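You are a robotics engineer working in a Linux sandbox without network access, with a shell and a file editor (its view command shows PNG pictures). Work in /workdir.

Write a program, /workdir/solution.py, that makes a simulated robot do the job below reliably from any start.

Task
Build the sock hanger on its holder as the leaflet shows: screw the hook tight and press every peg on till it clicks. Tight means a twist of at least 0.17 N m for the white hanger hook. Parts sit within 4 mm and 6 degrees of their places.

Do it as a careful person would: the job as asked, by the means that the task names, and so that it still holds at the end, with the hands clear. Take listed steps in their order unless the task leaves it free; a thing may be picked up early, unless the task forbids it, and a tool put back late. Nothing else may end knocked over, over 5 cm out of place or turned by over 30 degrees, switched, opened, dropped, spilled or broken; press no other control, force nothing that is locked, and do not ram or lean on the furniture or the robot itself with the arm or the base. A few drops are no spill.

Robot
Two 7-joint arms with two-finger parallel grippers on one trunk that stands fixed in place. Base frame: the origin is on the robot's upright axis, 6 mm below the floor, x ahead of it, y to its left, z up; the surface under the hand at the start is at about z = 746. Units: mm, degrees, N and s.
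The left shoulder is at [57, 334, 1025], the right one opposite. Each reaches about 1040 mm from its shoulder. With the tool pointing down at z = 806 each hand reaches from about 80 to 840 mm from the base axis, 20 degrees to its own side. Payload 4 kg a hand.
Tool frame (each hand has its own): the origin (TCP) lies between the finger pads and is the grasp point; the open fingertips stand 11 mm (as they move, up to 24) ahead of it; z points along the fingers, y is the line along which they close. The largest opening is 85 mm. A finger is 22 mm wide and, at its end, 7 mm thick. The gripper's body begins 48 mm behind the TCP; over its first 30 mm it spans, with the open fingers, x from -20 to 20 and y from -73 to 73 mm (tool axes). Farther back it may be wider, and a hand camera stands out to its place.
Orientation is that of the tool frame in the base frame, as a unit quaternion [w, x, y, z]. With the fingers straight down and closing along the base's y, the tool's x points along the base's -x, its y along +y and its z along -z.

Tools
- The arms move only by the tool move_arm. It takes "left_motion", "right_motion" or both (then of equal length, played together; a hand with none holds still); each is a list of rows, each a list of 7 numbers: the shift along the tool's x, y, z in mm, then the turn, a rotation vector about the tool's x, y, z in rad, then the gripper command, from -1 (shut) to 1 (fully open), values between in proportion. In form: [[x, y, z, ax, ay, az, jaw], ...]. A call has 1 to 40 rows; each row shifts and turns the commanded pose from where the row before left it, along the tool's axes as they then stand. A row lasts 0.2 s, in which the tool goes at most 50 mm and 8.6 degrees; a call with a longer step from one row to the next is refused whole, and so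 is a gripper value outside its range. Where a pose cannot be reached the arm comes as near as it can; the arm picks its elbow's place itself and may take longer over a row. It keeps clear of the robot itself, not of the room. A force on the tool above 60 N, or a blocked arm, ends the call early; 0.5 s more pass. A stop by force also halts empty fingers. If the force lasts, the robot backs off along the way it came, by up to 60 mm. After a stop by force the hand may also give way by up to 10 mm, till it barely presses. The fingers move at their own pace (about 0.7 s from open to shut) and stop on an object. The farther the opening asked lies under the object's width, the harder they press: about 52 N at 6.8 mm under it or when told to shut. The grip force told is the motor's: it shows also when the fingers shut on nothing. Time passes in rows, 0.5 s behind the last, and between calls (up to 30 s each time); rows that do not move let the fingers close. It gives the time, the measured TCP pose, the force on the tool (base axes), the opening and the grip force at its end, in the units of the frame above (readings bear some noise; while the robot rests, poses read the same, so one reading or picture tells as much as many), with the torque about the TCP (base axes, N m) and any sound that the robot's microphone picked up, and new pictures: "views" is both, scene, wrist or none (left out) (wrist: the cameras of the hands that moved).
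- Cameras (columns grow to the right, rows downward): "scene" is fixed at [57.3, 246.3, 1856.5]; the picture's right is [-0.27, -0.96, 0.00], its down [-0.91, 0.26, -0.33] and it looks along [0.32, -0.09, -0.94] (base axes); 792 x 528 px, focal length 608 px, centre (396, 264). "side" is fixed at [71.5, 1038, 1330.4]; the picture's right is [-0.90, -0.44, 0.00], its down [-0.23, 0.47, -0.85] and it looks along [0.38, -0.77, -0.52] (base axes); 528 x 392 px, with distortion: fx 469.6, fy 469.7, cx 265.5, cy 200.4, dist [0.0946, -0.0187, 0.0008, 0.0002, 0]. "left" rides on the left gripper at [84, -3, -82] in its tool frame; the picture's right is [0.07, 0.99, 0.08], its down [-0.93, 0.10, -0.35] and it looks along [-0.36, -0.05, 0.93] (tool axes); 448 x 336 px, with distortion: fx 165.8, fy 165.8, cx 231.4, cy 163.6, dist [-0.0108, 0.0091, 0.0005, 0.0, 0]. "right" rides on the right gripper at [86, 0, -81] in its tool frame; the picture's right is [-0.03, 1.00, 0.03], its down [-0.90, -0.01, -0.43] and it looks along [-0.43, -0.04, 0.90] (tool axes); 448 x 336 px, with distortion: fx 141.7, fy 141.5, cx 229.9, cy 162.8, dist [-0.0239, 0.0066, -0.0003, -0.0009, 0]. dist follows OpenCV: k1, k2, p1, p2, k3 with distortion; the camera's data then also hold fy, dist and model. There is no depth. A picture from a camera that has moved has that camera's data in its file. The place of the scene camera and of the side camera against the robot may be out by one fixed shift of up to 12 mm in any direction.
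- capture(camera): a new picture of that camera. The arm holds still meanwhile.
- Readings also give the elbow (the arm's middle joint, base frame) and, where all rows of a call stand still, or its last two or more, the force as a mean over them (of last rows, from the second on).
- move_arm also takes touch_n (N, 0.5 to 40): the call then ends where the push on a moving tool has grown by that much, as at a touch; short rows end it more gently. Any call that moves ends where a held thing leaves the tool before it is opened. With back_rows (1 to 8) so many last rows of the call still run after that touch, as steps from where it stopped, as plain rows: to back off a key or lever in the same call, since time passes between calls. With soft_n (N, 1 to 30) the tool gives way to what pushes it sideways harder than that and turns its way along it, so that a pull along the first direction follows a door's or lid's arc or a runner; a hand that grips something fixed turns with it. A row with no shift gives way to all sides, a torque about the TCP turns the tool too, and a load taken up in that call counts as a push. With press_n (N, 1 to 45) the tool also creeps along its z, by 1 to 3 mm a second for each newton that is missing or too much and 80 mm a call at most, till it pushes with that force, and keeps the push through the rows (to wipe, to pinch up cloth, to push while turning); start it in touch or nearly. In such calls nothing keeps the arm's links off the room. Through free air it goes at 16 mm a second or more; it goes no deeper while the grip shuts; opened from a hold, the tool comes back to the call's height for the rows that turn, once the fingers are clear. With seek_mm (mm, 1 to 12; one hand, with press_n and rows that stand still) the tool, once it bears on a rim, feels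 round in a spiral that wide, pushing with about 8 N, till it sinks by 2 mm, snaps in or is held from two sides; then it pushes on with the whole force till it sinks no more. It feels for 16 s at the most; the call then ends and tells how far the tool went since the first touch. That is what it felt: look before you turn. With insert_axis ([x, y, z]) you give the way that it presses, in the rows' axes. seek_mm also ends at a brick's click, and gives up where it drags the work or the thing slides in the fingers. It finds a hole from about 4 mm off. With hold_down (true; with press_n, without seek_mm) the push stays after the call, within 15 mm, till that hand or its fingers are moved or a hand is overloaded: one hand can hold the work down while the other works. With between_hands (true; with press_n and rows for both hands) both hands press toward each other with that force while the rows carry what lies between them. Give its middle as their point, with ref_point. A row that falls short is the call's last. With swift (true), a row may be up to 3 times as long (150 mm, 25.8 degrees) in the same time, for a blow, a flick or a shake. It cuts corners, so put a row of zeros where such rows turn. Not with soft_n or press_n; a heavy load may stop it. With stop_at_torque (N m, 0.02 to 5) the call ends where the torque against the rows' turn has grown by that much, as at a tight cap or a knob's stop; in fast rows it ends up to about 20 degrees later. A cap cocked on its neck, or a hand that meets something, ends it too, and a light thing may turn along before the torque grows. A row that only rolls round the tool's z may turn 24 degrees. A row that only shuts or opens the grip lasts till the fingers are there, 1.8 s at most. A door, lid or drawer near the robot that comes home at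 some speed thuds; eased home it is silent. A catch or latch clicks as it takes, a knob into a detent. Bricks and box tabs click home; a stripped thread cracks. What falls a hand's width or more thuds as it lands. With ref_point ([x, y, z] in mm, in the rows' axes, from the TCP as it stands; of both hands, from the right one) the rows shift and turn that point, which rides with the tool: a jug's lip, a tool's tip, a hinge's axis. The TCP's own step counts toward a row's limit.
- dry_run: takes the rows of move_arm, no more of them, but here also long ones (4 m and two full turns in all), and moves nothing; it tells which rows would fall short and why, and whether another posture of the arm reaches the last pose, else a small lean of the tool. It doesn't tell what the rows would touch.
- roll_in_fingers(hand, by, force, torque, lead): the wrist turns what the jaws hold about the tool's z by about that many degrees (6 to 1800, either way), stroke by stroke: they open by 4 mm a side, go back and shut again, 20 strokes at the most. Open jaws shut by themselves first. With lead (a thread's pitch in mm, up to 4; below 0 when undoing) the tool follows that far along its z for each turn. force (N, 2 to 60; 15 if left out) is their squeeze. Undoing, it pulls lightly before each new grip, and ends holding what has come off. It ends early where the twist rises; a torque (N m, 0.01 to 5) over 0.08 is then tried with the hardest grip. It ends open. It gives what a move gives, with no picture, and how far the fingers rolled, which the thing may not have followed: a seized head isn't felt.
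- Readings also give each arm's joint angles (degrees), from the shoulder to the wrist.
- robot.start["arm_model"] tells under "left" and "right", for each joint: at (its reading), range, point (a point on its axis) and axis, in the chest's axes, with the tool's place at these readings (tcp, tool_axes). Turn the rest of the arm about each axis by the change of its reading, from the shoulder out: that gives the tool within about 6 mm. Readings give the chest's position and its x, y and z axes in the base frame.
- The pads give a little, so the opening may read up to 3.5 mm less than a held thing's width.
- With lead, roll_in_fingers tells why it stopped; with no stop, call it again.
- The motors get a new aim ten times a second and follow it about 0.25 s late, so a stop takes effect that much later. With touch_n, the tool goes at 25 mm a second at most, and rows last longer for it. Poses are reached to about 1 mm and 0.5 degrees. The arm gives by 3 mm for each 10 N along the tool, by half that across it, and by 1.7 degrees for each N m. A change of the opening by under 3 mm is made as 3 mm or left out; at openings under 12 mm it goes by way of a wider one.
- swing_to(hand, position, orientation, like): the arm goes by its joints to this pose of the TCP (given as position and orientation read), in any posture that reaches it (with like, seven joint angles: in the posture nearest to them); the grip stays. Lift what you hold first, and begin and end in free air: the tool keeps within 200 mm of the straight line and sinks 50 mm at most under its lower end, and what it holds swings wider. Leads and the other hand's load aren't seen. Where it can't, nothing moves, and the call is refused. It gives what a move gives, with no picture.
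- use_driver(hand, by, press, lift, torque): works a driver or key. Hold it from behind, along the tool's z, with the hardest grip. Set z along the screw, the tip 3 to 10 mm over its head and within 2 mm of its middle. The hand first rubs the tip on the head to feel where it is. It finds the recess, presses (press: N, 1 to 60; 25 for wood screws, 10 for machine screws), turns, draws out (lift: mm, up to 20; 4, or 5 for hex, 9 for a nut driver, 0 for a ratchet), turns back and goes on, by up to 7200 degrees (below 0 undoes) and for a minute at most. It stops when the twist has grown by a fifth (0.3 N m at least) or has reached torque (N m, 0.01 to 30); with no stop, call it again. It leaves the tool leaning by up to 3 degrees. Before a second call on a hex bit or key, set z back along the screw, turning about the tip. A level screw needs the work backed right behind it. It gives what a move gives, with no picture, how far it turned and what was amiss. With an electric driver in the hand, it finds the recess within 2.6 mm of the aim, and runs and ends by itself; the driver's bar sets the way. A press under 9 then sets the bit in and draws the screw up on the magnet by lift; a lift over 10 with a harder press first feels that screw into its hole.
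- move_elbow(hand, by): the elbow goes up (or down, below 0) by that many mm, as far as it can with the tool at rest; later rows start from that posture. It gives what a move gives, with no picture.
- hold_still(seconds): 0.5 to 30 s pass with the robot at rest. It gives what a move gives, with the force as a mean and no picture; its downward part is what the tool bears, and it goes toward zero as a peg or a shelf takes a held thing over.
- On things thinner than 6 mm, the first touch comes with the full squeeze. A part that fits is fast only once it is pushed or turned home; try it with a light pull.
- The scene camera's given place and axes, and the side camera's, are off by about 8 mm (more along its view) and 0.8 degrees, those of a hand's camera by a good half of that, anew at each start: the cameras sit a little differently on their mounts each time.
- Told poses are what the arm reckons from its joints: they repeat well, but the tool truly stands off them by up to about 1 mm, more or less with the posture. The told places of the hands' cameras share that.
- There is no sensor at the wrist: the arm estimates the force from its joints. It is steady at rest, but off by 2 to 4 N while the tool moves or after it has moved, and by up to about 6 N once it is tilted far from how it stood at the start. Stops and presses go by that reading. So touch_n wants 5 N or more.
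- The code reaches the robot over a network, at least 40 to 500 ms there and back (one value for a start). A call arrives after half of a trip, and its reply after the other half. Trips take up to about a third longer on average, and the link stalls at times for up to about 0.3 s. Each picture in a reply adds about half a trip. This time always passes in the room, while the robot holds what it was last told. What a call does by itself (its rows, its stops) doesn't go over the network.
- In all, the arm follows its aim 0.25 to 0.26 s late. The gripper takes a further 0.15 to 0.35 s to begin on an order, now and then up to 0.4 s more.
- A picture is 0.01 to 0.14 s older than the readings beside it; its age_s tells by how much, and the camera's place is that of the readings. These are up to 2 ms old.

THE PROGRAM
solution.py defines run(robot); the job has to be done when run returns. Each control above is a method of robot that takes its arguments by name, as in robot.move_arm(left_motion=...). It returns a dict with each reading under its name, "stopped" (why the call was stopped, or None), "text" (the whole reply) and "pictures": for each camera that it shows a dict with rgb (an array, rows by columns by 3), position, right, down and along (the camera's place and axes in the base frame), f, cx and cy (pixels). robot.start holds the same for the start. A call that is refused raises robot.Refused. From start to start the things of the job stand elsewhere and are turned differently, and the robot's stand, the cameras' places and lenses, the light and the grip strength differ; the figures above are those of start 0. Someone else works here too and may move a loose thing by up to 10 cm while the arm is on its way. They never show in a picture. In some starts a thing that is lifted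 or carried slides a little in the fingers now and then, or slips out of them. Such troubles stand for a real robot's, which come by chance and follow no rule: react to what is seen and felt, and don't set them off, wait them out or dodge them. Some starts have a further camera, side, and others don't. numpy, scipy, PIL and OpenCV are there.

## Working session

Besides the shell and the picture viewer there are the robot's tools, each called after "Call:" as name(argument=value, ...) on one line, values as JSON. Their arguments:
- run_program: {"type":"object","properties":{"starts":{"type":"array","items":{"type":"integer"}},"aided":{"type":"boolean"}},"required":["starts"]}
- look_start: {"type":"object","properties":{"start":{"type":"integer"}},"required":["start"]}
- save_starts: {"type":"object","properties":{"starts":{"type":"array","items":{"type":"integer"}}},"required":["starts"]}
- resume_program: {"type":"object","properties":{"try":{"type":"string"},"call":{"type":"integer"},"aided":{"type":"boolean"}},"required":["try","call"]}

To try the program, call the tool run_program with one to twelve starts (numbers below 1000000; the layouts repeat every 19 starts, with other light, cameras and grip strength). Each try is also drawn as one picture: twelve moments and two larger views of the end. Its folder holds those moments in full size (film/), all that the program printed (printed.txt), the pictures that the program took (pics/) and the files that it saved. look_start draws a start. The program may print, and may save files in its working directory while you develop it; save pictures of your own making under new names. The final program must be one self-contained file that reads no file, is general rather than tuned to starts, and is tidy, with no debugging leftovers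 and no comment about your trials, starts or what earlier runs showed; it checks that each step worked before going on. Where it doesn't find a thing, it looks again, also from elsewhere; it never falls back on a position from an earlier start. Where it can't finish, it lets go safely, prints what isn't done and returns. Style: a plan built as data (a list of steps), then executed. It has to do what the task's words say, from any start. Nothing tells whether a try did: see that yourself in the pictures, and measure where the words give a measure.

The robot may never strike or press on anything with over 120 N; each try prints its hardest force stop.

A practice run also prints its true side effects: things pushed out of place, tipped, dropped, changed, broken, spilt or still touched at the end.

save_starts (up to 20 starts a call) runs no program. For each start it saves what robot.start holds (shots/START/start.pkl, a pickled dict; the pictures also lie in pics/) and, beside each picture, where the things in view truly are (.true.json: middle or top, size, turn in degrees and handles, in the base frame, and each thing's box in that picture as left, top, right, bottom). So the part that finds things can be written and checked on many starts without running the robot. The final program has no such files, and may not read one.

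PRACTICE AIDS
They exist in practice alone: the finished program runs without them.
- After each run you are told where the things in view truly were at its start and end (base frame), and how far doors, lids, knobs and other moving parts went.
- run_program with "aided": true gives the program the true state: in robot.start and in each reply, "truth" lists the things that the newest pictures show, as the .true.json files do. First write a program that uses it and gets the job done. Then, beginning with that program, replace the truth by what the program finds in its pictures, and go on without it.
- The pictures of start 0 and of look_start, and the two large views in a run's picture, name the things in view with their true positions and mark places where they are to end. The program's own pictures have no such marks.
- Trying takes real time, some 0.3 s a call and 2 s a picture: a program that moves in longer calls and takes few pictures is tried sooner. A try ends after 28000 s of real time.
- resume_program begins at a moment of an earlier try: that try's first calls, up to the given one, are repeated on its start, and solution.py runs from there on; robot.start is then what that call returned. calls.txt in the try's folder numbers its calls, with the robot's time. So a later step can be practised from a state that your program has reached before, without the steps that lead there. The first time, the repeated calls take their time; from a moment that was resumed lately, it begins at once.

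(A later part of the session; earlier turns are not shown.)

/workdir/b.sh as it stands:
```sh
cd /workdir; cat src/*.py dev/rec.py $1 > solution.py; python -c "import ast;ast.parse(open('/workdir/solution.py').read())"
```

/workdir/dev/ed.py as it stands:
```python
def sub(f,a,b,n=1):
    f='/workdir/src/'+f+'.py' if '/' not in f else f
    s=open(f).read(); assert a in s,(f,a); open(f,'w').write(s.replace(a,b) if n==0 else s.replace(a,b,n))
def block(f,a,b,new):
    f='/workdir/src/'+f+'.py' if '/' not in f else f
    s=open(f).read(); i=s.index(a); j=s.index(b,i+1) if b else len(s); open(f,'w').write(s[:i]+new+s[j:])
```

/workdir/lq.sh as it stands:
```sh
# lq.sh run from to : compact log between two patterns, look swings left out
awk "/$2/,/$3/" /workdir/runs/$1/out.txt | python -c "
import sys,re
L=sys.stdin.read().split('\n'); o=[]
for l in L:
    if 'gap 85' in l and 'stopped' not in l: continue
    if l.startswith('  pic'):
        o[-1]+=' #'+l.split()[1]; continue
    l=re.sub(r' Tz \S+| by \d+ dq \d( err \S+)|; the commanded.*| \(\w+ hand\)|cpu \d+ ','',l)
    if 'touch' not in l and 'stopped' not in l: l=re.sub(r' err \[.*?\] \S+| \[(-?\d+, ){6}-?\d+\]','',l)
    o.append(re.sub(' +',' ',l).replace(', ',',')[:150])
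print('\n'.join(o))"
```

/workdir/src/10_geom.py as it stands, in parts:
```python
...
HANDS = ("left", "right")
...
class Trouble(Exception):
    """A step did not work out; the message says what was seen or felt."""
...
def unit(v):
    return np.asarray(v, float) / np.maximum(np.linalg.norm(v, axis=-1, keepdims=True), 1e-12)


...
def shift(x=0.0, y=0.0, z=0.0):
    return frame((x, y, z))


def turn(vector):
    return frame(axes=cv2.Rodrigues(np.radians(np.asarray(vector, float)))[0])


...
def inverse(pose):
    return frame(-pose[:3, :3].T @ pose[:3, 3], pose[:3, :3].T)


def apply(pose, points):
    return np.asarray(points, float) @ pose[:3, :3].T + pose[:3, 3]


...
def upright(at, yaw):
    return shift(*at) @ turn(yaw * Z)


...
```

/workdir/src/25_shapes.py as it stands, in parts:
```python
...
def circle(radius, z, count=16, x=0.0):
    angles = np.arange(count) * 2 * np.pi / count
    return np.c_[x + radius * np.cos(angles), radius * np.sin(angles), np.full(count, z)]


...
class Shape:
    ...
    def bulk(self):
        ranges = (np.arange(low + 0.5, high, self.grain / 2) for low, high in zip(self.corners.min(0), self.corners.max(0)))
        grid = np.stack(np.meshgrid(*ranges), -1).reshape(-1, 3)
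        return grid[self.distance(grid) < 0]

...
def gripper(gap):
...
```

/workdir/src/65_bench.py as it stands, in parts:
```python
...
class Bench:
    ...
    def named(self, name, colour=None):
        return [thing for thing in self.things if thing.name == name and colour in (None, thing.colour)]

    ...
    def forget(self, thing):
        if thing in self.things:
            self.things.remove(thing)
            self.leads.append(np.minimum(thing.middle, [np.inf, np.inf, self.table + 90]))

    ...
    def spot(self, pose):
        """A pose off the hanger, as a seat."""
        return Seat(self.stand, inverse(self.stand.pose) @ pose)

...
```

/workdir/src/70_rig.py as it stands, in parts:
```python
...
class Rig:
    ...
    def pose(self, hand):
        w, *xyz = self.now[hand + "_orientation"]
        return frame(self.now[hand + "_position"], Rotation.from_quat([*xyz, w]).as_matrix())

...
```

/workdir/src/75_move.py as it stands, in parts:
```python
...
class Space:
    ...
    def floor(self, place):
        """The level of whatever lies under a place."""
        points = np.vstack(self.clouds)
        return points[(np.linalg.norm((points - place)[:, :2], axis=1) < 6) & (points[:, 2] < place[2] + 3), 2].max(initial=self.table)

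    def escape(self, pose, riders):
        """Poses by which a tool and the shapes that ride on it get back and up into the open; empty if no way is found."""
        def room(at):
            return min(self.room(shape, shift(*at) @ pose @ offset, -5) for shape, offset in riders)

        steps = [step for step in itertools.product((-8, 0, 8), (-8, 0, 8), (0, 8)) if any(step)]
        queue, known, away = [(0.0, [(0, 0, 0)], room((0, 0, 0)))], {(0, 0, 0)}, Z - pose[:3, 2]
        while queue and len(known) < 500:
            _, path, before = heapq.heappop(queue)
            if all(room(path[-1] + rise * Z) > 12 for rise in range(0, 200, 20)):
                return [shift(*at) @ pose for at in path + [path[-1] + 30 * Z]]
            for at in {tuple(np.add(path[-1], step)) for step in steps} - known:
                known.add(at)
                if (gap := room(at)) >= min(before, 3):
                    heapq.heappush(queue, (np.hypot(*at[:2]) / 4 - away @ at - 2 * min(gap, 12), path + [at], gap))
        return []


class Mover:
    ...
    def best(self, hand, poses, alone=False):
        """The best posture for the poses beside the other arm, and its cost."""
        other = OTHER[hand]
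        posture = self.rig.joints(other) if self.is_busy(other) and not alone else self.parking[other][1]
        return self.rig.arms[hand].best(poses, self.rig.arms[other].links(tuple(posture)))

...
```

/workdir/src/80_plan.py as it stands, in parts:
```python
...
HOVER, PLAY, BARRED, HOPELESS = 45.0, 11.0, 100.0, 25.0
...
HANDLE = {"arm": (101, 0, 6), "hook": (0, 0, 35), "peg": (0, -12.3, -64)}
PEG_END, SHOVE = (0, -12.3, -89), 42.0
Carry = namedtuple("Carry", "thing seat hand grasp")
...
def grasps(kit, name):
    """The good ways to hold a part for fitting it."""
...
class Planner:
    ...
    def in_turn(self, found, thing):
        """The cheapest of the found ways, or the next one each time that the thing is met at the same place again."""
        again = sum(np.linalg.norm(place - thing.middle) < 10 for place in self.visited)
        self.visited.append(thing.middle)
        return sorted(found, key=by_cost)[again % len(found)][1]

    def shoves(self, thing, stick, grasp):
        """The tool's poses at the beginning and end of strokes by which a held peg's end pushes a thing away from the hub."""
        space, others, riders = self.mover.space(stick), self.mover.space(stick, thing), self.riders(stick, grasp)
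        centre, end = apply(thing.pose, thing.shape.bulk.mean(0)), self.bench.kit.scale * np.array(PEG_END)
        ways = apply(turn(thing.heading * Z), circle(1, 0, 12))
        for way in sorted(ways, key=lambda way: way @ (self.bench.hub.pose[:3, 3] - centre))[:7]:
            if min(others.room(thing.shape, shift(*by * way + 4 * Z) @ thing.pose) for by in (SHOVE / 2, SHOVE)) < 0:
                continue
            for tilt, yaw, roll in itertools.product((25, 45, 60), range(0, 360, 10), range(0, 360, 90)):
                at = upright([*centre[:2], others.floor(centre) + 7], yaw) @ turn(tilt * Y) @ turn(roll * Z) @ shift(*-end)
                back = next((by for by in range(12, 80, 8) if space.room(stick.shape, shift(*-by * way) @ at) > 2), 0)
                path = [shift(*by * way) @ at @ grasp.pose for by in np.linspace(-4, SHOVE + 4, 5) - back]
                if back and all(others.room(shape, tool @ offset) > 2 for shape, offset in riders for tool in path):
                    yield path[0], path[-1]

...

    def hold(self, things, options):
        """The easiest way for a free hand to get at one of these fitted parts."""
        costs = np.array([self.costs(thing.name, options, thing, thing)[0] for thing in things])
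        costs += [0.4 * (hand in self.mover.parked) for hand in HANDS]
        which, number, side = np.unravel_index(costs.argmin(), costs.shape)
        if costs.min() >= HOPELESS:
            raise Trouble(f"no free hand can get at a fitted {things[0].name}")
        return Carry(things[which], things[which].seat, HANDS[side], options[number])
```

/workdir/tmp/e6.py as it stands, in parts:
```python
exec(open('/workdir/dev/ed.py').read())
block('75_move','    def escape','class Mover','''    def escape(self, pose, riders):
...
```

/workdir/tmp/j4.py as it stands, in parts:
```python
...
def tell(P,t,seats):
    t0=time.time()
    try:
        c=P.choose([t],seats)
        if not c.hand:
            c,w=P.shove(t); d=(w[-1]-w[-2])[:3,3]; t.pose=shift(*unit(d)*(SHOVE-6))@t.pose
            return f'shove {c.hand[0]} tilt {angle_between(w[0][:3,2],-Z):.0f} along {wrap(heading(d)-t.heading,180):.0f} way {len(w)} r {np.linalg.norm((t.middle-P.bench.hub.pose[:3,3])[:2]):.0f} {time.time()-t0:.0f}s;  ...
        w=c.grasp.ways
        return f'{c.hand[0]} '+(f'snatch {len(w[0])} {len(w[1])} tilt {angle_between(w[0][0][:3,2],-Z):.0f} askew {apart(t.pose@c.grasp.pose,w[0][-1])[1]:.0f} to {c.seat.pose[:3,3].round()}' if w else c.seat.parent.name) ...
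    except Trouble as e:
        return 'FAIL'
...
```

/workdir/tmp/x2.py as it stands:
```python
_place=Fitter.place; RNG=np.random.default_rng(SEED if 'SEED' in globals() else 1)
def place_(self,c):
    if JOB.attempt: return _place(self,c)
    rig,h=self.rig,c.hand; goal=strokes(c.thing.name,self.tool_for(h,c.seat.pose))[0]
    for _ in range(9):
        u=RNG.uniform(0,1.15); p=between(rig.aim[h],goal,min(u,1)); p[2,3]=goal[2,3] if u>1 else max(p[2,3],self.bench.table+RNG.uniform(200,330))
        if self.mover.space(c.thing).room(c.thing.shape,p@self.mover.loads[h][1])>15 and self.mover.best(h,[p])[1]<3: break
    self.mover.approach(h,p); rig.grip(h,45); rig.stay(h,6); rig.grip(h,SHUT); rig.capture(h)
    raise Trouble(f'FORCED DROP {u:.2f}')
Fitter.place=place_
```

```bash
cd /workdir; sh lq.sh 030_start50 'STEP press on inner peg 5 0' 'STEP press on inner peg 6' | cut -c1-130
```

```text
STEP press on inner peg 5 0 call 0
 > choose right at [448.5,-212.2,774.1] to [489.3,-19.7,841.4] arm tilt 0 w 18
 1144 move r [403 105 896] F[-0.2,0.4,-0.4] gap 29.2 
 1146 move r [ 403 105 1037] F[0.1,-0.3,0.2] gap 28.8 
 1146-1156 swing r [ 450 -211 870] gap 28.8  #1
 > confirm true[0.3,-0.5,-0.1] -0 t0 [-1.0,-0.6,-0.0,0.8,-0.1,-0.9] q0.95
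 1161 move r [ 451 -210 825] err [-0.6,0.2,0.4] 0.2 F[-1.1,-0.5,0.0] gap 28.8 touch_n=9 
 1162 move r [ 450 -210 826] F[-1.1,-0.5,0.0] gap 18.4 
 1167 move r [ 451 -210 925] err [-0.9,0.4,0.6] 0.3 F[0.5,-0.3,-1.3] gap 18.4 touch_n=10 
 1168 move r [ 450 -210 961] F[0.6,0.0,-0.2] gap 18.4 
 1168-1171 swing r [486 -20 953] gap 18.4 
 1173 move r [481 -20 877] err [0.1,-0.2,-0.1] 0.4 F[0.9,-1.4,1.7] gap 0.0 stopped in row 7: the held thin heard: thud
Could not press on inner peg 5 yet: the right hand was stopped: stopped in row 7: the held thing left the tool
 1175 move r [481 -20 922] F[0.5,-0.4,-0.4] gap 0.0 
STEP press on inner peg 5 1 call 11
 1177 move r [481 -20 922] F[0.4,-0.4,-0.3] gap 84.8 
 1177-1180 swing r [383 45 959] gap 84.8 
 1182 move r [383 45 924] F[0.4,-0.7,0.2] gap 84.8  #2
 1182-1185 swing r [369 -45 928] gap 84.8  #3
 1185-1192 swing r [ 348 -195 867] gap 84.8 
 1192-1200 swing r [ 483 -134 928] gap 84.8  #4
 1200-1204 swing r [568 -65 941] gap 84.8  #5
 > search_round [479.3,-21.3,820.4] [] peg true[0.1,-1.2,1.0] -0 t90 False
 > choose left at [489.8,0.3,753.3] to [603.6,329.9,746.0] holder tilt 50 w 23
 1231 move l [ 400 538 1146] F[1.7,-0.4,0.6] gap 34.0 
 1231-1238 swing r [ 400 -400 1130] gap 84.8 
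 1238-1247 swing l [426 -54 998] gap 34.0 
 1249 move l [426 -54 823] F[-0.1,-2.0,-1.5] gap 34.0 
 1253 move l [450 -30 769] err [-0.3,-0.7,0.8] 0.5 F[2.0,-2.5,0.8] gap 34.0 touch_n=11 
 1255 move l [450 -30 770] F[2.4,-2.5,0.9] gap 12.1 
 1260 move l [410 -70 843] err [0.7,-0.5,-0.8] 0.5 F[0.0,-2.2,-0.3] gap 12.1 touch_n=11 
 1263 move l [ 411 -70 1122] F[-0.1,0.9,0.5] gap 12.1 
 1263-1271 swing(2,) l [526 135 972] gap 11.5 
 1271-1280 swing(2,) l [603 341 966] gap 11.5 
 1263-1280 swing l [603 341 966] gap 11.5 
 1281 move l [603 341 861] F[0.0,-0.7,-1.5] gap 11.5 
 1294 move l [603 341 756] err [0.2,-1.3,4.6] 0.4 F[0.9,-0.7,1.2] gap 11.5 touch_n=6 stopped in row 14: the force on 
 > lower True [-0.5,-0.6,-1.2,0.3,-0.2,0.1]
 1295 move l [603 339 760] F[0.4,0.1,0.5] gap 22.0 
 1297 move l [603 339 805] F[0.4,-1.4,-0.2] gap 22.0  #6 #7 #8 #9
 > search_round [589.7,290.4,745.0] [] peg true[0.0,-1.1,0.8] -1 t90 False
 > choose left at [580.8,289.3,742.1] to [352.6,164.4,1010.7] holder tilt 92 w 17
 1342 move l [596 204 876] F[0.9,0.0,-1.1] gap 28.1 
 1342-1356 swing l [574 273 811] gap 28.1 
 1359 move l [574 273 757] err [-0.1,0.7,-0.8] 0.3 F[-0.5,0.0,-0.4] gap 28.1 touch_n=11 
 1361 move l [574 274 756] F[-0.7,-1.2,0.3] gap 14.0 
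 1363 move l [574 273 791] err [-0.1,-0.5,0.2] 0.5 F[0.5,0.6,0.8] gap 14.0 touch_n=11 
 1366 move l [574 272 966] F[-2.2,-0.5,-1.0] gap 14.0 
 1366-1371 swing l [414 215 893] gap 14.0 
 1371-1376 swing l [358 172 987] gap 14.0 
 1377 move l [358 172 952] F[0.2,-2.1,4.6] gap 14.0 
 1378 move r [ 400 -400 1130] F[-0.4,-0.5,-1.1] gap 84.8 
 1378-1382 swing r [ 508 -264 1100] gap 84.8 
 1382-1388 swing r [ 253 61 1040] by 92 dq 27 err 0.5 gap 84.8  #10
 1388-1395 swing r [ 226 -155 936] by 122 dq 12 err 0.7 gap 84.8 
 1395-1402 swing r [ 351 21 1040] gap 84.8  #11
 1402-1410 swing r [182 -21 928] gap 84.8 
 1410-1414 swing(2,) r [230 16 947] gap 84.8 
 1414-1417 swing(1,) r [238 79 985] gap 84.8 
 1417-1419 swing(0,) r [238 83 989] gap 84.8 
 1419-1422 swing(0,) r [237 98 997] gap 84.8 
 1440 move r [ 237 97 1102] F[0.8,0.5,-1.2] gap 84.8 
 1440-1446 swing r [ 282 59 1020] gap 84.8 
 1446-1452 swing r [ 449 62 1110] gap 84.8 
 1453 move r [ 449 62 1040] F[0.3,1.0,-0.8] gap 84.8  #12
 > choose right at [350.6,160.6,968.4] to [560.1,32.0,841.4] arm tilt 0 w 18
 1457 move r [ 449 62 1040] F[0.4,0.8,-0.9] gap 29.5 
 1457-1468 swing r [ 352 164 1099] gap 29.5 
 1469 move r [ 352 164 1064] F[0.2,-0.4,-0.6] gap 29.5  #13
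 > confirm true[0.9,-0.7,1.5] 0 t2 [0.3,1.0,0.0,-0.2,0.0,-1.3] q0.79
 1473 move r [ 351 164 1019] err [0.7,0.1,0.1] 0.5 F[0.1,-0.6,1.4] gap 29.5 touch_n=9 
 1474 move r [ 352 165 1020] F[-1.0,-1.5,1.9] gap 18.4 
 1476 move l [358 172 952] F[-0.4,-2.0,1.4] gap 36.0 
 1478 move l [383 209 951] F[-1.3,-3.0,0.4] gap 36.0 
 1482 move r [ 351 164 1119] err [0.3,-0.3,0.3] 0.3 F[-0.4,-1.3,-0.9] gap 18.4 touch_n=10 
 1482-1486 swing l [ 400 528 1130] gap 36.0 
 1486-1489 swing r [ 559 29 1058] gap 18.4 
 1491 move r [559 29 953] F[-0.2,-0.6,-0.2] gap 18.4 
 1493 move r [557 24 877] F[-0.4,-0.6,2.4] gap 18.4 
 1494 move r [559 29 867] F[-0.9,-1.5,2.1] gap 18.4  #14
 > sight_load true[1.8,-0.2,3.2] 0 t2 [-0.5,0.0,-0.0,-0.0,0.3,0.0] q0.67
 > sight skew 0.7 true[0.0,-0.6,-0.2] -1 t0 [0.1,-0.3,0.7] q0.97
 1498 move r [561 29 848] err [0.1,0.2,9.0] 0.2 F[-2.0,-1.4,2.2] gap 18.4 touch_n=6 stopped in row 10: the force on
 > lower True [0.0,0.2,4.0,-0.2,0.0,0.0]
 1499 move r [561 30 855] F[-2.5,-1.7,4.9] gap 18.4 
 1500 move r [561 30 855] F[-1.3,-0.6,0.8] gap 18.4 
 > press 48.0 False [-0.8,-0.1,-0.7]
 1500 move r [559 29 851] F[-0.9,-0.8,0.0] gap 18.4 
 1502 move r [559 29 851] F[-0.9,-1.3,-0.5] gap 30.1 
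 1504 move r [559 29 897] F[-0.6,0.6,-0.8] gap 30.1  #15
 > sight skew 0.5 true[0.7,-0.1,-0.2] -0 t0 [0.6,-0.3,-0.4] q0.97
 > check true[1.0,1.9,1.8] 2 t3 [0.6,-0.3,-0.4] q0.97 [0.3,-1.0,-0.5,0.6,-0.1,-0.4] q0.50
 > hold right at [559.4,27.7,801.2] to [561.4,32.4,841.4] arm tilt 0 w 0
 1507 move r [559 29 897] F[-0.7,0.6,-0.8] gap 0.0 
 1507-1508 swing r [561 32 911] gap 0.0  #16
 > sight skew 0.5 true[1.2,0.0,-0.2] -0 t0 [0.2,0.1,-0.2] q0.99
 > check true[1.5,1.9,1.8] 2 t3 [0.2,0.1,-0.2] q0.99 [0.3,0.6,-0.1,0.4,-0.0,-0.0] q0.65
 1510 move r [561 32 878] F[-0.4,-1.4,1.7] gap 0.0 
 1513 move r [561 32 859] err [-0.2,0.8,7.9] 0.2 F[-1.3,-3.1,2.2] gap 0.0 touch_n=6 stopped in row 9: the force on 
 1514 move r [561 33 865] F[-1.6,-2.9,3.6] gap 0.0 
 1515 move r [561 33 864] F[-2.4,-3.5,6.5] gap 0.0 
 1516 move r [560 33 864] F[-2.1,-3.6,9.1] gap 0.0 
 1517 move r [561 33 864] F[-1.7,-3.2,11.3] gap 0.0 
 1518 move r [561 33 864] F[-2.3,-3.6,14.1] gap 0.0 
 1519 move r [560 33 864] F[-1.4,-3.3,16.3] gap 0.0 
 1520 move r [561 33 864] F[-2.6,-3.1,19.1] gap 0.0 
 1521 move r [560 33 864] F[-1.5,-3.1,19.7] gap 0.0 
 1522 move r [561 33 863] F[-2.8,-2.3,21.6] gap 0.0 heard: snap
 > press 48.0 True [2.5,1.4,16.3]
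 1523 move r [563 35 881] F[-1.5,-1.0,1.9] gap 0.0 
 1526 move r [561 33 910] F[0.1,-0.8,-0.6] gap 0.0 
STEP press on inner peg 6 0 call 114
```

```bash
cd /workdir; sh lq.sh 030_start50 'STEP press on outer peg 3 0' 'STEP press on outer peg 4' | cut -c1-120 | grep -v swing | head -70; python sm.py '030*' 'outer|square'
```

```text
STEP press on outer peg 3 0 call 217
 > choose left at [452.1,589.7,773.8] to [584.8,144.0,841.4] arm tilt 0 w 18
 1742 move l [364 123 897] F[3.6,1.7,-0.2] gap 29.2 
 > confirm true[0.6,-0.6,0.2] 1 t0 [-0.6,0.0,-0.0,-0.1,0.0,-0.0] q0.70
 1766 move l [451 588 825] err [0.0,0.3,0.1] 0.3 F[1.9,0.6,1.7] gap 28.8 touch_n=9 
 1768 move l [451 588 825] F[1.8,0.6,1.7] gap 18.4 
 1772 move l [451 588 925] err [0.2,0.5,0.5] 0.2 F[2.5,0.4,-0.6] gap 18.4 touch_n=10 
 1773 move l [451 588 960] F[0.6,1.8,-3.7] gap 18.4 
Could not press on outer peg 3 yet: the left hand was stopped: stopped: the held thing left the tool
 1778 move l [ 595 261 1001] F[1.2,1.0,0.3] gap 0.0 
STEP press on outer peg 3 1 call 227
 1780 move l [ 595 269 1001] F[1.3,1.0,0.3] gap 84.8 
 1811 move l [524 179 934] F[2.1,0.0,1.3] gap 84.8  #33
 > search_round [595.7,259.6,820.4] [] peg true[0.4,-2.4,-0.0] 0 t90 False
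 > choose left at [600.0,195.7,743.4] to [352.6,164.4,1010.7] holder tilt 97 w 17
 1836 move l [627 170 945] F[-0.5,1.2,-1.1] gap 27.5 
 1843 move l [590 211 757] err [-0.4,-0.3,-0.0] 0.2 F[-1.1,0.0,-1.2] gap 27.5 touch_n=11 
 1845 move l [589 210 757] F[-0.8,-0.4,-1.8] gap 13.7 
 1848 move l [590 211 791] err [-0.1,0.0,0.4] 0.3 F[1.8,-1.1,-2.4] gap 13.7 touch_n=11 
 1850 move l [ 590 211 1001] F[-0.1,-2.0,0.6] gap 13.7 
 > choose right at [349.2,159.8,969.4] to [600.4,16.7,841.4] arm tilt 12 w 12
 1943 move r [ 449 62 1041] F[0.2,-0.7,-1.0] gap 22.9 
 1951 move r [ 352 165 1069] F[-0.5,0.2,0.5] gap 22.9  #38
 > confirm true[-0.1,-0.0,0.6] -1 t7 [-0.9,-0.3,-0.0,-0.3,0.0,1.0] q0.84
 1954 move r [ 351 165 1024] err [0.3,0.6,-0.6] 0.2 F[-0.6,0.0,2.3] gap 22.9 touch_n=9 
 1956 move r [ 351 165 1024] F[-0.5,-0.2,2.4] gap 11.5 
 1957 move l [354 170 951] F[1.0,-4.0,3.6] gap 35.6 
 1959 move l [372 211 945] F[-1.0,-4.4,2.6] gap 35.6 
 1964 move r [ 351 165 1124] err [-0.2,-0.2,0.8] 0.4 F[0.9,0.2,-1.2] gap 11.5 touch_n=10 
 1971 move r [599 12 956] F[-0.4,-0.4,-0.1] gap 11.5  #39
 > sight_load true[0.1,0.9,1.7] -0 t0 [0.0,-0.1,-0.0,0.0,-0.3,0.0] q0.58
 1974 move r [597 7 880] F[0.0,-0.5,0.9] gap 11.5 
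 1975 move r [599 12 870] F[-0.5,0.7,1.7] gap 11.5  #40
 > sight_load true[-0.2,0.6,1.2] -0 t0 [0.1,0.4,0.0,-0.0,-0.3,-0.0] q0.58
 > sight skew 1.3 true[0.2,-0.0,-0.2] -0 t0 [0.1,-0.7,0.4] q0.98
 1979 move r [599 12 851] err [1.2,0.9,4.5] 0.4 F[-0.6,1.5,6.1] gap 11.5 touch_n=6 
 1980 move r [600 13 857] F[-0.5,1.7,4.8] gap 11.5 
 > lower True [0.6,1.2,-0.4,0.4,0.1,-0.1]
 1981 move r [598 9 856] err [0.2,1.7,-0.0] 0.6 F[0.2,2.3,5.8] gap 11.5 touch_n=10 
 1982 move r [598 11 854] F[-0.3,1.9,8.1] gap 11.5 
 1983 move r [598 11 853] F[-0.7,1.7,9.7] gap 11.5 
 1984 move r [598 11 853] F[0.1,1.3,12.3] gap 11.5 
 1985 move r [598 11 853] F[0.0,0.6,12.8] gap 11.5 
 1986 move r [598 10 851] F[-0.7,0.2,15.8] gap 11.5 heard: snap
 > press 16.0 True [1.3,-0.4,8.0]
 1987 move r [600 10 862] F[0.2,1.6,5.6] gap 11.5 
 1989 move r [598 11 854] F[-0.2,0.5,0.0] gap 22.3 
 1991 move r [598 11 899] F[-1.2,-0.2,-0.8] gap 22.0  #41
 > sight skew 0.8 true[-0.3,0.3,-0.2] 0 t1 [-0.3,-0.4,1.1] q0.95
 > check true[-0.1,0.4,-0.2] -2 t1 [-0.3,-0.4,1.1] q0.95
STEP press on outer peg 4 0 call 293

== 030_start50
square hanger for oute 3s | 1.2 0.5 0.1 0.2 0.0 0.5
outer 1 0 70s r0w18 0.4 T1.1 upto[-1 -2 14] HOLD l24 0.4 upto[0 -1 10] snap[0 -1 19] -0.2
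outer 2 0 80s l0w18 0.5 T0.9 upto[0 0 17] HOLD r0 1.1 upto[-2 0 9] snap[0 0 17] 0.2
outer 3 0 36s l0w18 !! the left hand was stopped: stopped (left hand): the held th
outer 3 1 211s L L L L l97w17SPOT L L L r12w12 1.3 T-0.4 snap[0 1 13] 0.8
outer 4 0 63s r0w18 0.4 T-1.9 upto[-1 -1 14] HOLD l0 0.3 upto[-2 2 9] snap[-1 -1 14] 0.6
outer 5 0 84s l12w18 -0.2 T1.0 upto[3 0 13] HOLD r0 0.6 upto[-1 -2 8] snap[1 1 16] -0.6
outer 6 0 40s l0w18 0.4 T1.0 snap[1 1 12] 0.2
leave hanger square on 3s | 0.4 0.0 0.4 -0.5 0.4 0.2
```

View /workdir/runs/030_start50/film.png

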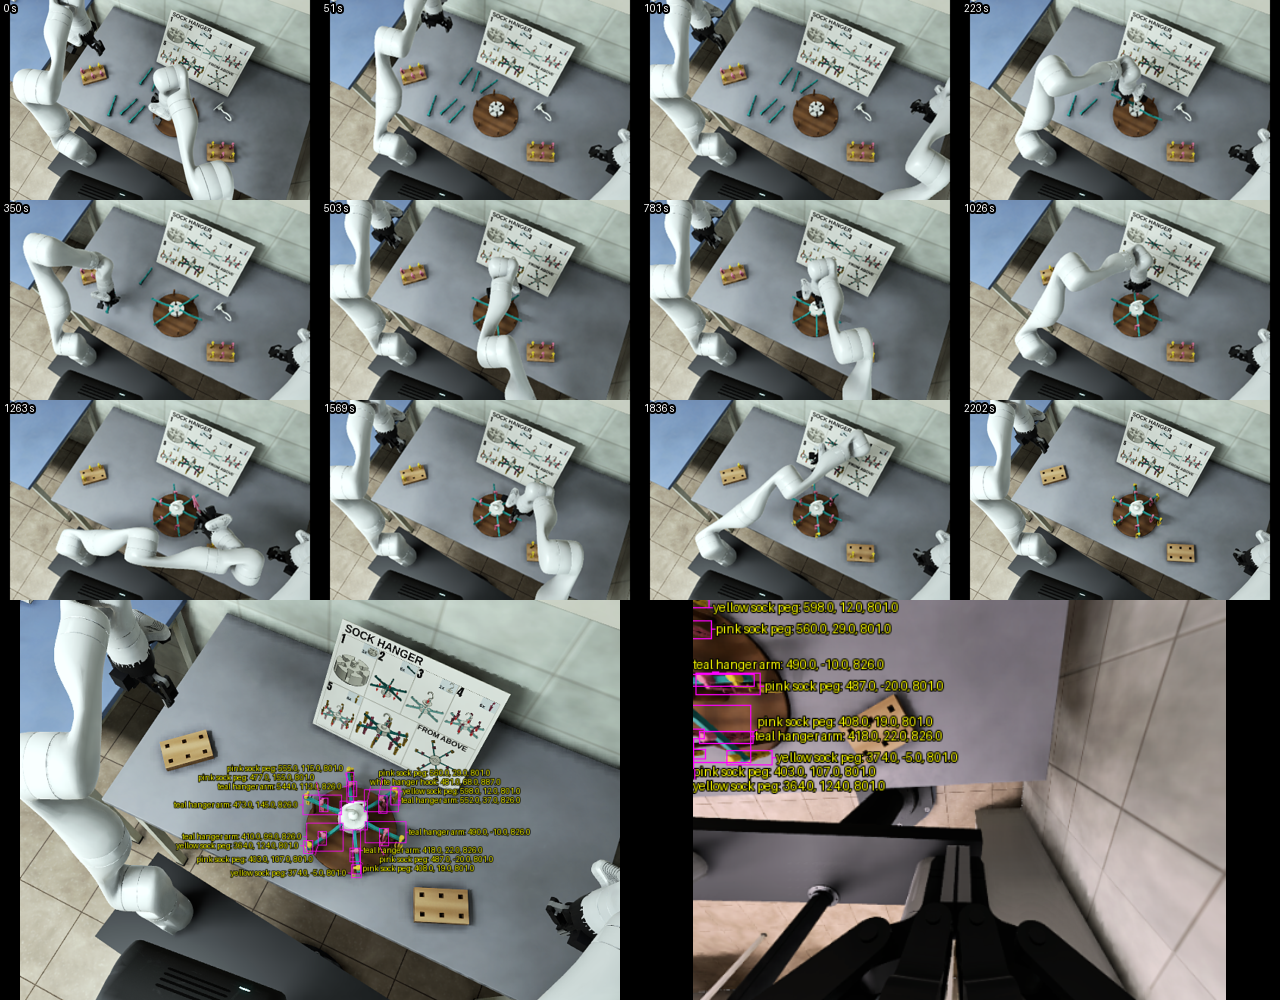

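```bash
cd /workdir && export OMP_NUM_THREADS=1 && cat > tmp/e.py <<'EOF'
exec(open('dev/ed.py').read())
sub('75_move','''    def escape(self, pose, riders):
        """Poses by which a tool and the shapes that ride on it get back and up into the open; empty if no way is found."""
        def room(at):
            return min(self.room(shape, shift(*at) @ pose @ offset, -5) for shape, offset in riders)
''','''    def room_for(self, riders, pose):
        """The gap round shapes that ride on a tool, each with its offset."""
        return min(self.room(shape, pose @ offset, -5) for shape, offset in riders)

    def leeway(self, riders, pose, way, most):
        """How far a tool and its riders can go one way."""
        return next((by - 8 for by in range(0, most + 1, 8) if self.room_for(riders, shift(*by * way) @ pose) < 2), most)

    def escape(self, pose, riders):
        """Poses by which a tool and its riders get back and up into the open; empty if no way is found."""
        def room(at):
            return self.room_for(riders, shift(*at) @ pose)
''')
block('80_plan','    def shoves(self','    def hold(self','''    def shoves(self, thing, stick, riders):
        """Strokes by which a held peg's end pushes a thing out: how far from the hub it gets, and the tool's first and last pose."""
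        space, others = self.mover.space(stick), self.mover.space(stick, thing)
        centre, hub = apply(thing.pose, thing.shape.bulk.mean(0)), self.bench.hub.pose[:3, 3]
        at, holding = [*centre[:2], others.floor(centre) + 7], inverse(riders[1][1] @ shift(*self.bench.kit.scale * PEG_END))
        tools = [upright(at, yaw) @ turn(tilt * Y) @ turn(roll * Z) @ holding
                 for tilt, yaw, roll in itertools.product((25, 45, 60), range(0, 360, 10), range(0, 360, 90))]
        tools = [tool for tool in tools if others.room_for(riders, tool) > 2]
        for way in apply(turn(thing.heading * Z), circle(1, 0, 12)):
            free = others.leeway([(thing.shape, np.eye(4))], shift(*16 * way + 6 * Z) @ thing.pose, way, 64) + 24
            for tool in tools if free > 30 and way @ unit((centre - hub) * [1, 1, 0]) > -0.4 else ():
                back = next((by for by in range(16, 80, 8) if space.room_for(riders[1:], shift(*(4 - by) * way) @ tool) > 2), 0)
                first = shift(*-back * way) @ tool
                if back and (length := others.leeway(riders, first, way, free + 8)) > 35:
                    yield np.linalg.norm((centre + (length - 10) * way - hub)[:2]), first, shift(*length * way) @ first

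    def shove(self, thing):
        """How to get at a thing with a peg from a rack as a stick: the carry that borrows the peg, and the tool's way."""
        mover, options, found = self.mover, grasps(self.bench.kit, "peg"), []
        sticks = [peg for peg in self.bench.named("peg") if not peg.seat and peg is not thing]
        costs = np.array([self.costs("peg", options, stick, stick)[0] for stick in sticks])
        for side, hand in enumerate(HANDS if sticks else ()):
            which, number = np.unravel_index(costs[..., side].argmin(), costs.shape[:2])
            stick, grasp = sticks[which], options[number]
            carry = Carry(stick, self.bench.spot(stick.pose), hand, grasp)
            riders = [(gripper(round(grasp.width)), np.eye(4)), (stick.shape, inverse(grasp.pose))]
            ranked = [(costs[which, number, side] + mover.best(hand, stroke)[1] + max(0, 100 - out) / 10, stroke)
                      for out, *stroke in self.shoves(thing, stick, riders)]
            for cost, (first, last) in sorted(ranked, key=by_cost)[:4]:
                if way := cost < HOPELESS and mover.space(stick).escape(first, riders):
                    found.append((cost, (carry, way[::-1] + [last])))
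        if not found:
            self.bench.forget(thing)
            raise Trouble(f"no hand can get at the loose {thing.name}")
        return self.in_turn(found, thing)

''')
sub('80_plan','PEG_END, SHOVE = (0, -12.3, -89), 42.0','PEG_END = np.array([0, -12.3, -89])')
EOF
cat dev/ed.py; python tmp/e.py && sed -i 's/shift(\*unit(d)\*(SHOVE-6))/shift(*d-unit(d)*10)/' tmp/j4.py && (timeout 560 python tmp/j4.py 1 7 > tmp/o1.txt 2>&1 & timeout 560 python tmp/j4.py 2 7 > tmp/o2.txt 2>&1; wait; cat tmp/o1.txt tmp/o2.txt | cut -c1-220)
```

```text
def sub(f,a,b,n=1):
    f='/workdir/src/'+f+'.py' if '/' not in f else f
    s=open(f).read(); assert a in s,(f,a); open(f,'w').write(s.replace(a,b) if n==0 else s.replace(a,b,n))
def block(f,a,b,new):
    f='/workdir/src/'+f+'.py' if '/' not in f else f
    s=open(f).read(); i=s.index(a); j=s.index(b,i+1) if b else len(s); open(f,'w').write(s[:i]+new+s[j:])
8 6 r 71 r snatch 7 9 tilt 50 askew 0 to [ 406. -210.  749.] 33s
1 0 r 50 shove l tilt 61 along 0 way 12 r 107 41s; shove l tilt 28 along 30 way 6 r 191 55s; l snatch 6 3 tilt 0 askew 0 to [642. 368. 767.] 21s
17 2 r 78 shove l tilt 45 along -0 way 8 r 117 46s; l snatch 6 12 tilt 0 askew 0 to [570. 264. 758.] 24s
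17 3 r 78 shove r tilt 45 along -90 way 9 r 130 39s; l snatch 10 9 tilt 20 askew 10 to [582. 268. 764.] 28s
9 5 r 75 l snatch 6 8 tilt 62 askew 20 to [ 473. -155. 1120.] 28s
16 5 r 60 r snatch 6 8 tilt 62 askew 50 to [634. 241. 741.] 28s
16 4 r 53 shove l tilt 25 along 90 way 9 r 139 43s; r snatch 6 6 tilt 0 askew 0 to [ 465.  163. 1115.] 16s
15 3 r 70 r snatch 6 6 tilt 50 askew 0 to [343. 200. 766.] 37s
1 11 r 40 shove r tilt 45 along -60 way 8 r 77 41s; shove r tilt 25 along 60 way 7 r 103 44s; FAIL
4 1 r 62 shove l tilt 25 along 30 way 9 r 146 43s; l snatch 7 4 tilt 0 askew 0 to [ 344. -160. 1021.] 22s
8 10 r 74 shove l tilt 45 along -0 way 10 r 156 47s; l arm 0s
17 11 r 62 l arm 0s
16 7 r 72 shove l tilt 34 along -90 way 10 r 119 56s; l snatch 6 5 tilt 50 askew 30 to [445. 370. 751.] 27s
8 7 r 31 FAIL
```

```bash
cd /workdir && export OMP_NUM_THREADS=1 && cat > tmp/e.py <<'EOF'
exec(open('dev/ed.py').read())
sub('80_plan','''        tools = [tool for tool in tools if others.room_for(riders, tool) > 2]
        for way in apply(turn(thing.heading * Z), circle(1, 0, 12)):
''','''        ways = apply(turn(thing.heading * Z), circle(1, 0, 12))
        tools = [tool for tool in tools if any(others.room_for(riders, shift(*by * ways[0]) @ tool) > 2 for by in (0, -40, 40))]
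        for way in ways:
''')
EOF
python tmp/e.py; sed -i 's/^_place=Fitter.place; RNG=.*/_place=Fitter.place; RNGS=[]/; s/^    if JOB.attempt: return _place(self,c)/    if JOB.attempt: return _place(self,c)\n    RNGS.append(np.random.default_rng(int(self.rig.now["clock"]*10))); RNG=RNGS[0]/' tmp/x2.py; cat tmp/x2.py | head -5; sh b.sh tmp/x2.py
```

```text
_place=Fitter.place; RNGS=[]
def place_(self,c):
    if JOB.attempt: return _place(self,c)
    RNGS.append(np.random.default_rng(int(self.rig.now["clock"]*10))); RNG=RNGS[0]
    rig,h=self.rig,c.hand; goal=strokes(c.thing.name,self.tool_for(h,c.seat.pose))[0]
```

Call:
run_program(starts=[46,53], aided=true)

```text
start 46: the program ran to its end; ended at 3321 s after 1086 calls; force stops 0; side effects: none; picture: runs/031_start46/film.png
truly, at the start (base frame, mm): teal hanger arm middle [470.0, 236.0, 750.0], turned 14.0 degrees; teal hanger arm middle [321.0, 486.0, 750.0], turned 104.0 degrees; teal hanger arm middle [344.0, 171.0, 750.0], turned -134.0 degrees; teal hanger arm middle [286.0, 295.0, 750.0], turned 99.0 degrees; teal hanger arm middle [642.0, 132.0, 750.0], turned 1.0 degrees; teal hanger arm middle [374.0, 377.0, 750.0], turned -175.0 degrees; white hanger hook middle [629.0, 437.0, 770.0], turned 70.0 degrees; pink sock peg middle [522.0, -212.0, 785.0], turned -107.0 degrees; pink sock peg middle [409.0, -202.0, 785.0], turned -89.0 degrees; pink sock peg middle [359.0, -202.0, 785.0], turned -89.0 degrees; pink sock peg middle [555.0, -274.0, 785.0], turned -107.0 degrees; pink sock peg middle [409.0, -252.0, 785.0], turned -87.0 degrees; pink sock peg middle [359.0, -252.0, 785.0], turned -89.0 degrees; yellow sock peg middle [507.0, -260.0, 785.0], turned -109.0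 degrees; yellow sock peg middle [493.0, -307.0, 785.0], turned -109.0 degrees; yellow sock peg middle [540.0, -322.0, 785.0], turned -109.0 degrees
truly, at the end (base frame, mm): teal hanger arm middle [402.0, 17.0, 838.0], turned -149.0 degrees; teal hanger arm middle [539.0, 14.0, 838.0], turned -33.0 degrees; teal hanger arm middle [474.0, 138.0, 838.0], turned 88.0 degrees; teal hanger arm middle [542.0, 95.0, 838.0], turned 28.0 degrees; teal hanger arm middle [403.0, 100.0, 838.0], turned 148.0 degrees; teal hanger arm middle [468.0, -23.0, 838.0], turned -93.0 degrees; white hanger hook middle [471.0, 57.0, 901.0], turned 142.0 degrees; pink sock peg middle [522.0, -212.0, 785.0], turned -107.0 degrees; pink sock peg middle [409.0, -202.0, 785.0], turned -89.0 degrees; pink sock peg middle [374.0, 9.0, 812.0], turned -160.0 degrees; pink sock peg middle [555.0, -274.0, 785.0], turned -107.0 degrees; pink sock peg middle [554.0, 95.0, 813.0], turned 30.0 degrees; pink sock peg middle [397.0, 110.0, 813.0], turned 146.0 degrees; yellow sock peg middle [507.0, -260.0, 785.0], turned -109.0 degrees; yellow sock peg middle [493.0, -307.0, 785.0], turned -109.0 degrees; yellow sock peg middle [540.0, -322.0, 785.0], turned -109.0 degrees
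Could not fit arm 1 yet: FORCED DROP 0.67
Could not fit arm 2 yet: FORCED DROP 0.40
Could not fit arm 2 yet: the arm or a thing near it is not where it was seen
Could not fit arm 3 yet: FORCED DROP 0.07
Could not fit arm 4 yet: FORCED DROP 0.57
Could not fit arm 5 yet: FORCED DROP 0.22
Could not fit arm 6 yet: FORCED DROP 0.08
Could not set the hook on the hub yet: the hook or a thing near it is not where it was seen
Could not press on inner peg 1 yet: FORCED DROP 0.70
Could not press on inner peg 2 yet: FORCED DROP 1.03
Could not press on inner peg 3 yet: FORCED DROP 0.70
Could not press on inner peg 3 yet: no free way aside for the left hand
Could not press on inner peg 3 yet: no free way aside for the left hand
Could not press on inner peg 3 yet: no free way aside for the left hand
Could not press on inner peg 3 yet: no free way aside for the left hand
Could not press on inner peg 3 yet: no free way aside for the left hand
Could not press on inner peg 3 yet: no free way aside for the left hand
Could not press on inner peg 3 yet: no free way aside for the left hand
Not done: press on inner peg 3; press on inner peg 4; press on inner peg 5; press on inner peg 6; square the hanger for the outer

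start 53: the program ran to its end; ended at 1020 s after 389 calls; force stops 0; side effects: hanger arm4 on the floor; picture: runs/031_start53/film.png
truly, at the start (base frame, mm): teal hanger arm middle [381.0, 126.0, 757.0], turned -146.0 degrees; teal hanger arm middle [345.0, 223.0, 757.0], turned 163.0 degrees; teal hanger arm middle [308.0, 399.0, 757.0], turned 142.0 degrees; teal hanger arm middle [539.0, 174.0, 757.0], turned 5.0 degrees; teal hanger arm middle [254.0, -44.0, 757.0], turned -74.0 degrees; teal hanger arm middle [501.0, 255.0, 757.0], turned -40.0 degrees; white hanger hook middle [527.0, -218.0, 779.0], turned -96.0 degrees; yellow sock peg middle [274.0, -229.0, 795.0], turned -63.0 degrees; yellow sock peg middle [491.0, 475.0, 795.0], turned -110.0 degrees; yellow sock peg middle [298.0, -277.0, 795.0], turned -63.0 degrees; yellow sock peg middle [322.0, -205.0, 795.0], turned -63.0 degrees; yellow sock peg middle [505.0, 355.0, 795.0], turned -110.0 degrees; yellow sock peg middle [370.0, -301.0, 795.0], turned -62.0 degrees; pink sock peg middle [346.0, -253.0, 795.0], turned -63.0 degrees; pink sock peg middle [542.0, 456.0, 795.0], turned -110.0 degrees; pink sock peg middle [473.0, 424.0, 795.0], turned -110.0 degrees
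truly, at the end (base frame, mm): teal hanger arm middle [491.0, -71.0, 853.0], turned -33.0 degrees; teal hanger arm middle [345.0, 223.0, 757.0], turned 163.0 degrees; teal hanger arm middle [307.0, 398.0, 757.0], turned 141.0 degrees; teal hanger arm middle [539.0, 174.0, 757.0], turned 5.0 degrees; teal hanger arm middle [335.0, 56.0, 12.0], turned 71.0 degrees; teal hanger arm middle [501.0, 255.0, 757.0], turned -40.0 degrees; white hanger hook middle [527.0, -218.0, 779.0], turned -96.0 degrees; yellow sock peg middle [274.0, -229.0, 795.0], turned -63.0 degrees; yellow sock peg middle [491.0, 475.0, 795.0], turned -110.0 degrees; yellow sock peg middle [298.0, -277.0, 795.0], turned -63.0 degrees; yellow sock peg middle [322.0, -205.0, 795.0], turned -63.0 degrees; yellow sock peg middle [505.0, 355.0, 795.0], turned -110.0 degrees; yellow sock peg middle [370.0, -301.0, 795.0], turned -62.0 degrees; pink sock peg middle [346.0, -253.0, 795.0], turned -63.0 degrees; pink sock peg middle [542.0, 456.0, 795.0], turned -110.0 degrees; pink sock peg middle [473.0, 424.0, 795.0], turned -110.0 degrees
Could not fit arm 1 yet: FORCED DROP 0.40
Could not fit arm 2 yet: FORCED DROP 0.51
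Could not fit arm 2 yet: not found: 1 arm
Could not fit arm 2 yet: not found: 1 arm
Could not fit arm 2 yet: not found: 1 arm
Could not fit arm 2 yet: not found: 1 arm
Could not fit arm 2 yet: not found: 1 arm
Could not fit arm 2 yet: not found: 1 arm
Could not fit arm 2 yet: not found: 1 arm
Not done: fit arm 2; fit arm 3; fit arm 4; fit arm 5; fit arm 6; set the hook on the hub; screw the hook tight; square the hanger
```

```bash
cd /workdir; python sm.py '031*46' '' | cut -c1-200 | tail -32; sh lq.sh 031_start46 'STEP press on inner peg 3 1' 'STEP press on inner peg 3 3' | cut -c1-130 | tail -42
```

```text
== 031_start46
find holder 0 
look round with left h 42s L L L L L L L L L L
look round with right  45s L L L L L L L L L L
read leaflet 0 
find all parts 0 
fit arm 1 0 28s l0w7 !! FORCED DROP 0.67
fit arm 1 1 168s L L L L l90w17SPOT L L L r0w7 T-1.2
fit arm 2 0 29s l0w7 !! FORCED DROP 0.40
fit arm 2 1 62s L L L L L L L L l0w7 !! the arm or a thing near it is not where it was seen
fit arm 2 2 196s L L L L l90w21SPOT L L L r0w7 T-0.6
fit arm 3 0 33s r12w7 !! FORCED DROP 0.07
fit arm 3 1 160s L L L L l85w17SPOT L L L r12w7 T-1.5
fit arm 4 0 32s r0w7 !! FORCED DROP 0.57
fit arm 4 1 299s L L L L l20w17SPOT F-1.0[3.0 2.4 -1.0 0.3 0.1 -0.1] L L L L l50w17SPOT F-0.5[1.1 -3.5 -0.5 -0.2 -0.1 0.4] L L L L l90w17SPOT L L L r0w7 T-1.8
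fit arm 5 0 30s l0w7 !! FORCED DROP 0.22
fit arm 5 1 64s L L L L l12w7 T1.9
fit arm 6 0 34s l12w7 !! FORCED DROP 0.08
fit arm 6 1 133s L L L L l82w17SPOT L L L r0w7 T-1.0
set hook on hub 0 15s l72w8 !! the hook or a thing near it is not where it was seen
set hook on hub 1 167s L L L L l86w17SPOT L L L r0w8 T-1.3
screw hook tight 0 362s 0/0.26 0/0.22 0/0.24 0/0.24 0/0.40 0/0.40
square hanger for inne 44s | -2.7 -2.7 -2.5 -2.5 -2.4 -2.4 HOLD l24 |GRIP -2.7 | -1.1 -0.0 -1.4 -0.9 -1.6 -1.5
inner 1 0 32s r0w19 !! FORCED DROP 0.70
inner 1 1 371s L L L L l0w17SPOT T0.0 L L L L l0w17SPOT T0.3[-1.9 -0.6 0.3 0.4 0.1 -0.0] L L L L l85w17SPOT L L L r0w19 -0.9 snap@touch T-1.1 -0.7
inner 2 0 33s r0w19 !! FORCED DROP 1.03
inner 2 1 374s L L L L T0.7 L L L L L L L L l20w21SPOT SEEK T7.1[-2.2 1.7 7.1 0.5 -0.5 -0.1] L L L L l24w12 -1.0 snap@touch T-0.2 -0.9
inner 3 0 26s l0w19 !! FORCED DROP 0.70
inner 3 1 444s L L L L r20w17SPOT T0.9[-2.1 0.1 0.9 -0.4 0.1 -0.1] L L L L l0w17SPOT T0.0[-2.1 -0.1 0.0 0.4 0.2 -0.1] L L L L l105w17SPOT L L L r12w19 L L !! no free way aside for the left hand !! no 
 3154 move l [634 418 978] F[-0.1,-0.1,-0.9] gap 10.5 
 3154-3158 swing l [362 148 912] gap 10.5 
 3158-3160 swing(1,) l [333 97 945] gap 10.5 
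 3160-3162 swing(1,) l [327 58 976] gap 10.5 
 3158-3162 swing(2,) l [327 58 976] gap 10.5 
 3162-3164 swing(2,) l [ 356 21 1000] gap 10.5 
 3158-3164 swing l [ 356 21 1000] gap 10.5 
 3165 move l [356 21 965] F[0.0,0.0,1.5] gap 10.5  #183 #184 #185
 > choose right at [349.4,-2.4,979.0] to [390.3,15.6,854.5] arm tilt 12 w 19
 3218 move r [ 200 -38 1000] F[0.1,0.9,-1.9] gap 30.4 
 3218-3225 swing r [ 347 -4 1146] gap 30.4 
 3226 move r [ 347 -4 1076] F[0.2,1.6,0.6] gap 30.4  #186
 > confirm true[1.7,0.1,1.1] 2 t1 [-1.2,0.7,0.0,0.5,-0.0,-0.1] q0.91
 3230 move r [ 347 -5 1031] err [0.1,0.1,-0.2] 0.1 F[-0.1,1.4,1.2] gap 30.4 touch_n=9 
 3231 move r [ 347 -5 1030] F[-0.5,1.7,1.5] gap 18.9 
 3233 move l [356 21 965] F[-1.7,0.4,1.0] gap 32.3 
 3234 move l [356 65 953] F[-1.2,0.3,0.3] gap 32.8 
 3239 move r [ 347 -5 1131] err [-0.7,-0.3,0.7] 0.1 F[1.2,-0.8,-0.7] gap 18.9 touch_n=10 
 3239-3250 swing l [ 400 514 1146] gap 32.8 
 3250-3256 swing r [392 20 964] gap 18.9 
 3258 move r [390 25 888] F[0.9,-0.5,0.9] gap 18.9 
 3260 move r [392 20 878] F[1.3,0.1,-0.2] gap 18.9  #187 #188 #189
 > sight_load ? AttributeError("'NoneType' object has no attribute 'tool'")
Could not press on inner peg 3 yet: no free way aside for the left hand
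 3284 move r [392 20 978] err [0.9,1.0,-0.0] 0.3 F[2.2,0.1,-0.4] gap 18.9 touch_n=14 
Could not press on inner peg 3 yet: no free way aside for the left hand
 3288 move r [ 393 21 1078] err [-0.9,-0.2,1.2] 0.1 F[0.7,-0.4,-0.2] gap 18.9 touch_n=14 
Could not press on inner peg 3 yet: no free way aside for the left hand
 3292 move r [ 392 21 1180] err [0.1,0.3,-24.3] 0.0 F[2.1,0.8,-0.6] gap 18.9 touch_n=14 
Could not press on inner peg 3 yet: no free way aside for the left hand
 3297 move r [ 392 21 1255] err [-8.7,-11.5,-45.2] 7.1 F[0.2,0.9,0.5] gap 18.9 touch_n=14 
Could not press on inner peg 3 yet: no free way aside for the left hand
 3299 move r [ 383 10 1310] err [-2.9,-3.1,-83.8] 2.0 F[0.9,-0.5,-0.7] gap 18.9 touch_n=14 
Could not press on inner peg 3 yet: no free way aside for the left hand
 3300 move r [ 380 7 1326] err [-0.3,-0.4,-98.9] 0.5 F[0.4,0.4,-0.5] gap 18.9 touch_n=14 
Could not press on inner peg 3 yet: no free way aside for the left hand
 3301 move r [ 380 6 1327] err [-1.4,-0.1,-98.3] 0.5 F[0.2,1.4,0.0] gap 18.9 touch_n=14 
 3318 move r [379 6 829] err [-4.1,-0.2,35.0] 0.1 F[2.1,0.2,1.3] gap 18.9 touch_n=6 stopped in row 35: the force on
 3319 move r [375 6 864] F[2.3,0.5,0.0] gap 30.0 
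 3321 move r [375 6 909] F[1.4,0.6,-0.9] gap 30.0 
Not done: press on inner peg 3; press on inner peg 4; press on inner peg 5; press on inner peg 6; square the hanger for the outer 
```

```bash
cd /workdir && sh lq.sh 031_start53 'STEP fit arm 2 0' 'STEP fit arm 2 1' | cut -c1-130; ls runs/031_start53/film | head -20
```

```text
STEP fit arm 2 0 call 124
 > choose right at [253.6,-44.3,758.2] to [400.3,-33.3,842.7] hub tilt 0 w 8
 409 move r [469 -58 914] F[0.3,1.7,0.8] gap 19.3 
 410 move r [469 -58 949] F[1.4,0.3,1.7] gap 19.3 
 410-414 swing r [246 -20 925] gap 19.3 
 416 move r [246 -20 820] F[0.8,-1.3,0.1] gap 19.3  #40
 > confirm true[-0.4,-0.1,-1.3] -1 t0 [0.2,0.7,0.0,-0.2,0.0,0.4] q0.78 [0.2,0.0,0.0,0.2,-0.0,0.3] q0.62
 419 move r [247 -20 775] err [0.0,-0.6,0.6] 0.4 F[-0.1,-0.4,1.2] gap 19.3 touch_n=9 
 420 move r [247 -20 775] F[-0.2,-0.4,1.3] gap 8.8 
 423 move r [247 -20 825] err [0.3,0.6,-0.3] 0.2 F[0.8,0.1,-0.6] gap 8.8 touch_n=10 
 423-426 swing r [306 -36 991] gap 8.8 
 427 move r [306 -36 992] F[-1.0,0.1,1.1] gap 45.2 heard: thud
 429 move r [306 -36 992] F[-0.8,0.0,1.2] gap 45.2 heard: thud,thud,thud,thud
 430 move r [306 -36 992] F[-0.9,0.0,1.2] gap 0.0  #41
Could not fit arm 2 yet: FORCED DROP 0.51
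 432 move r [ 306 -36 1037] F[1.0,0.2,0.5] gap 0.0 
STEP fit arm 2 1 call 138

00_0s.png
01_28s.png
02_70s.png
03_97s.png
04_159s.png
05_218s.png
06_322s.png
07_419s.png
08_521s.png
09_647s.png
10_910s.png
11_1020s.png
```

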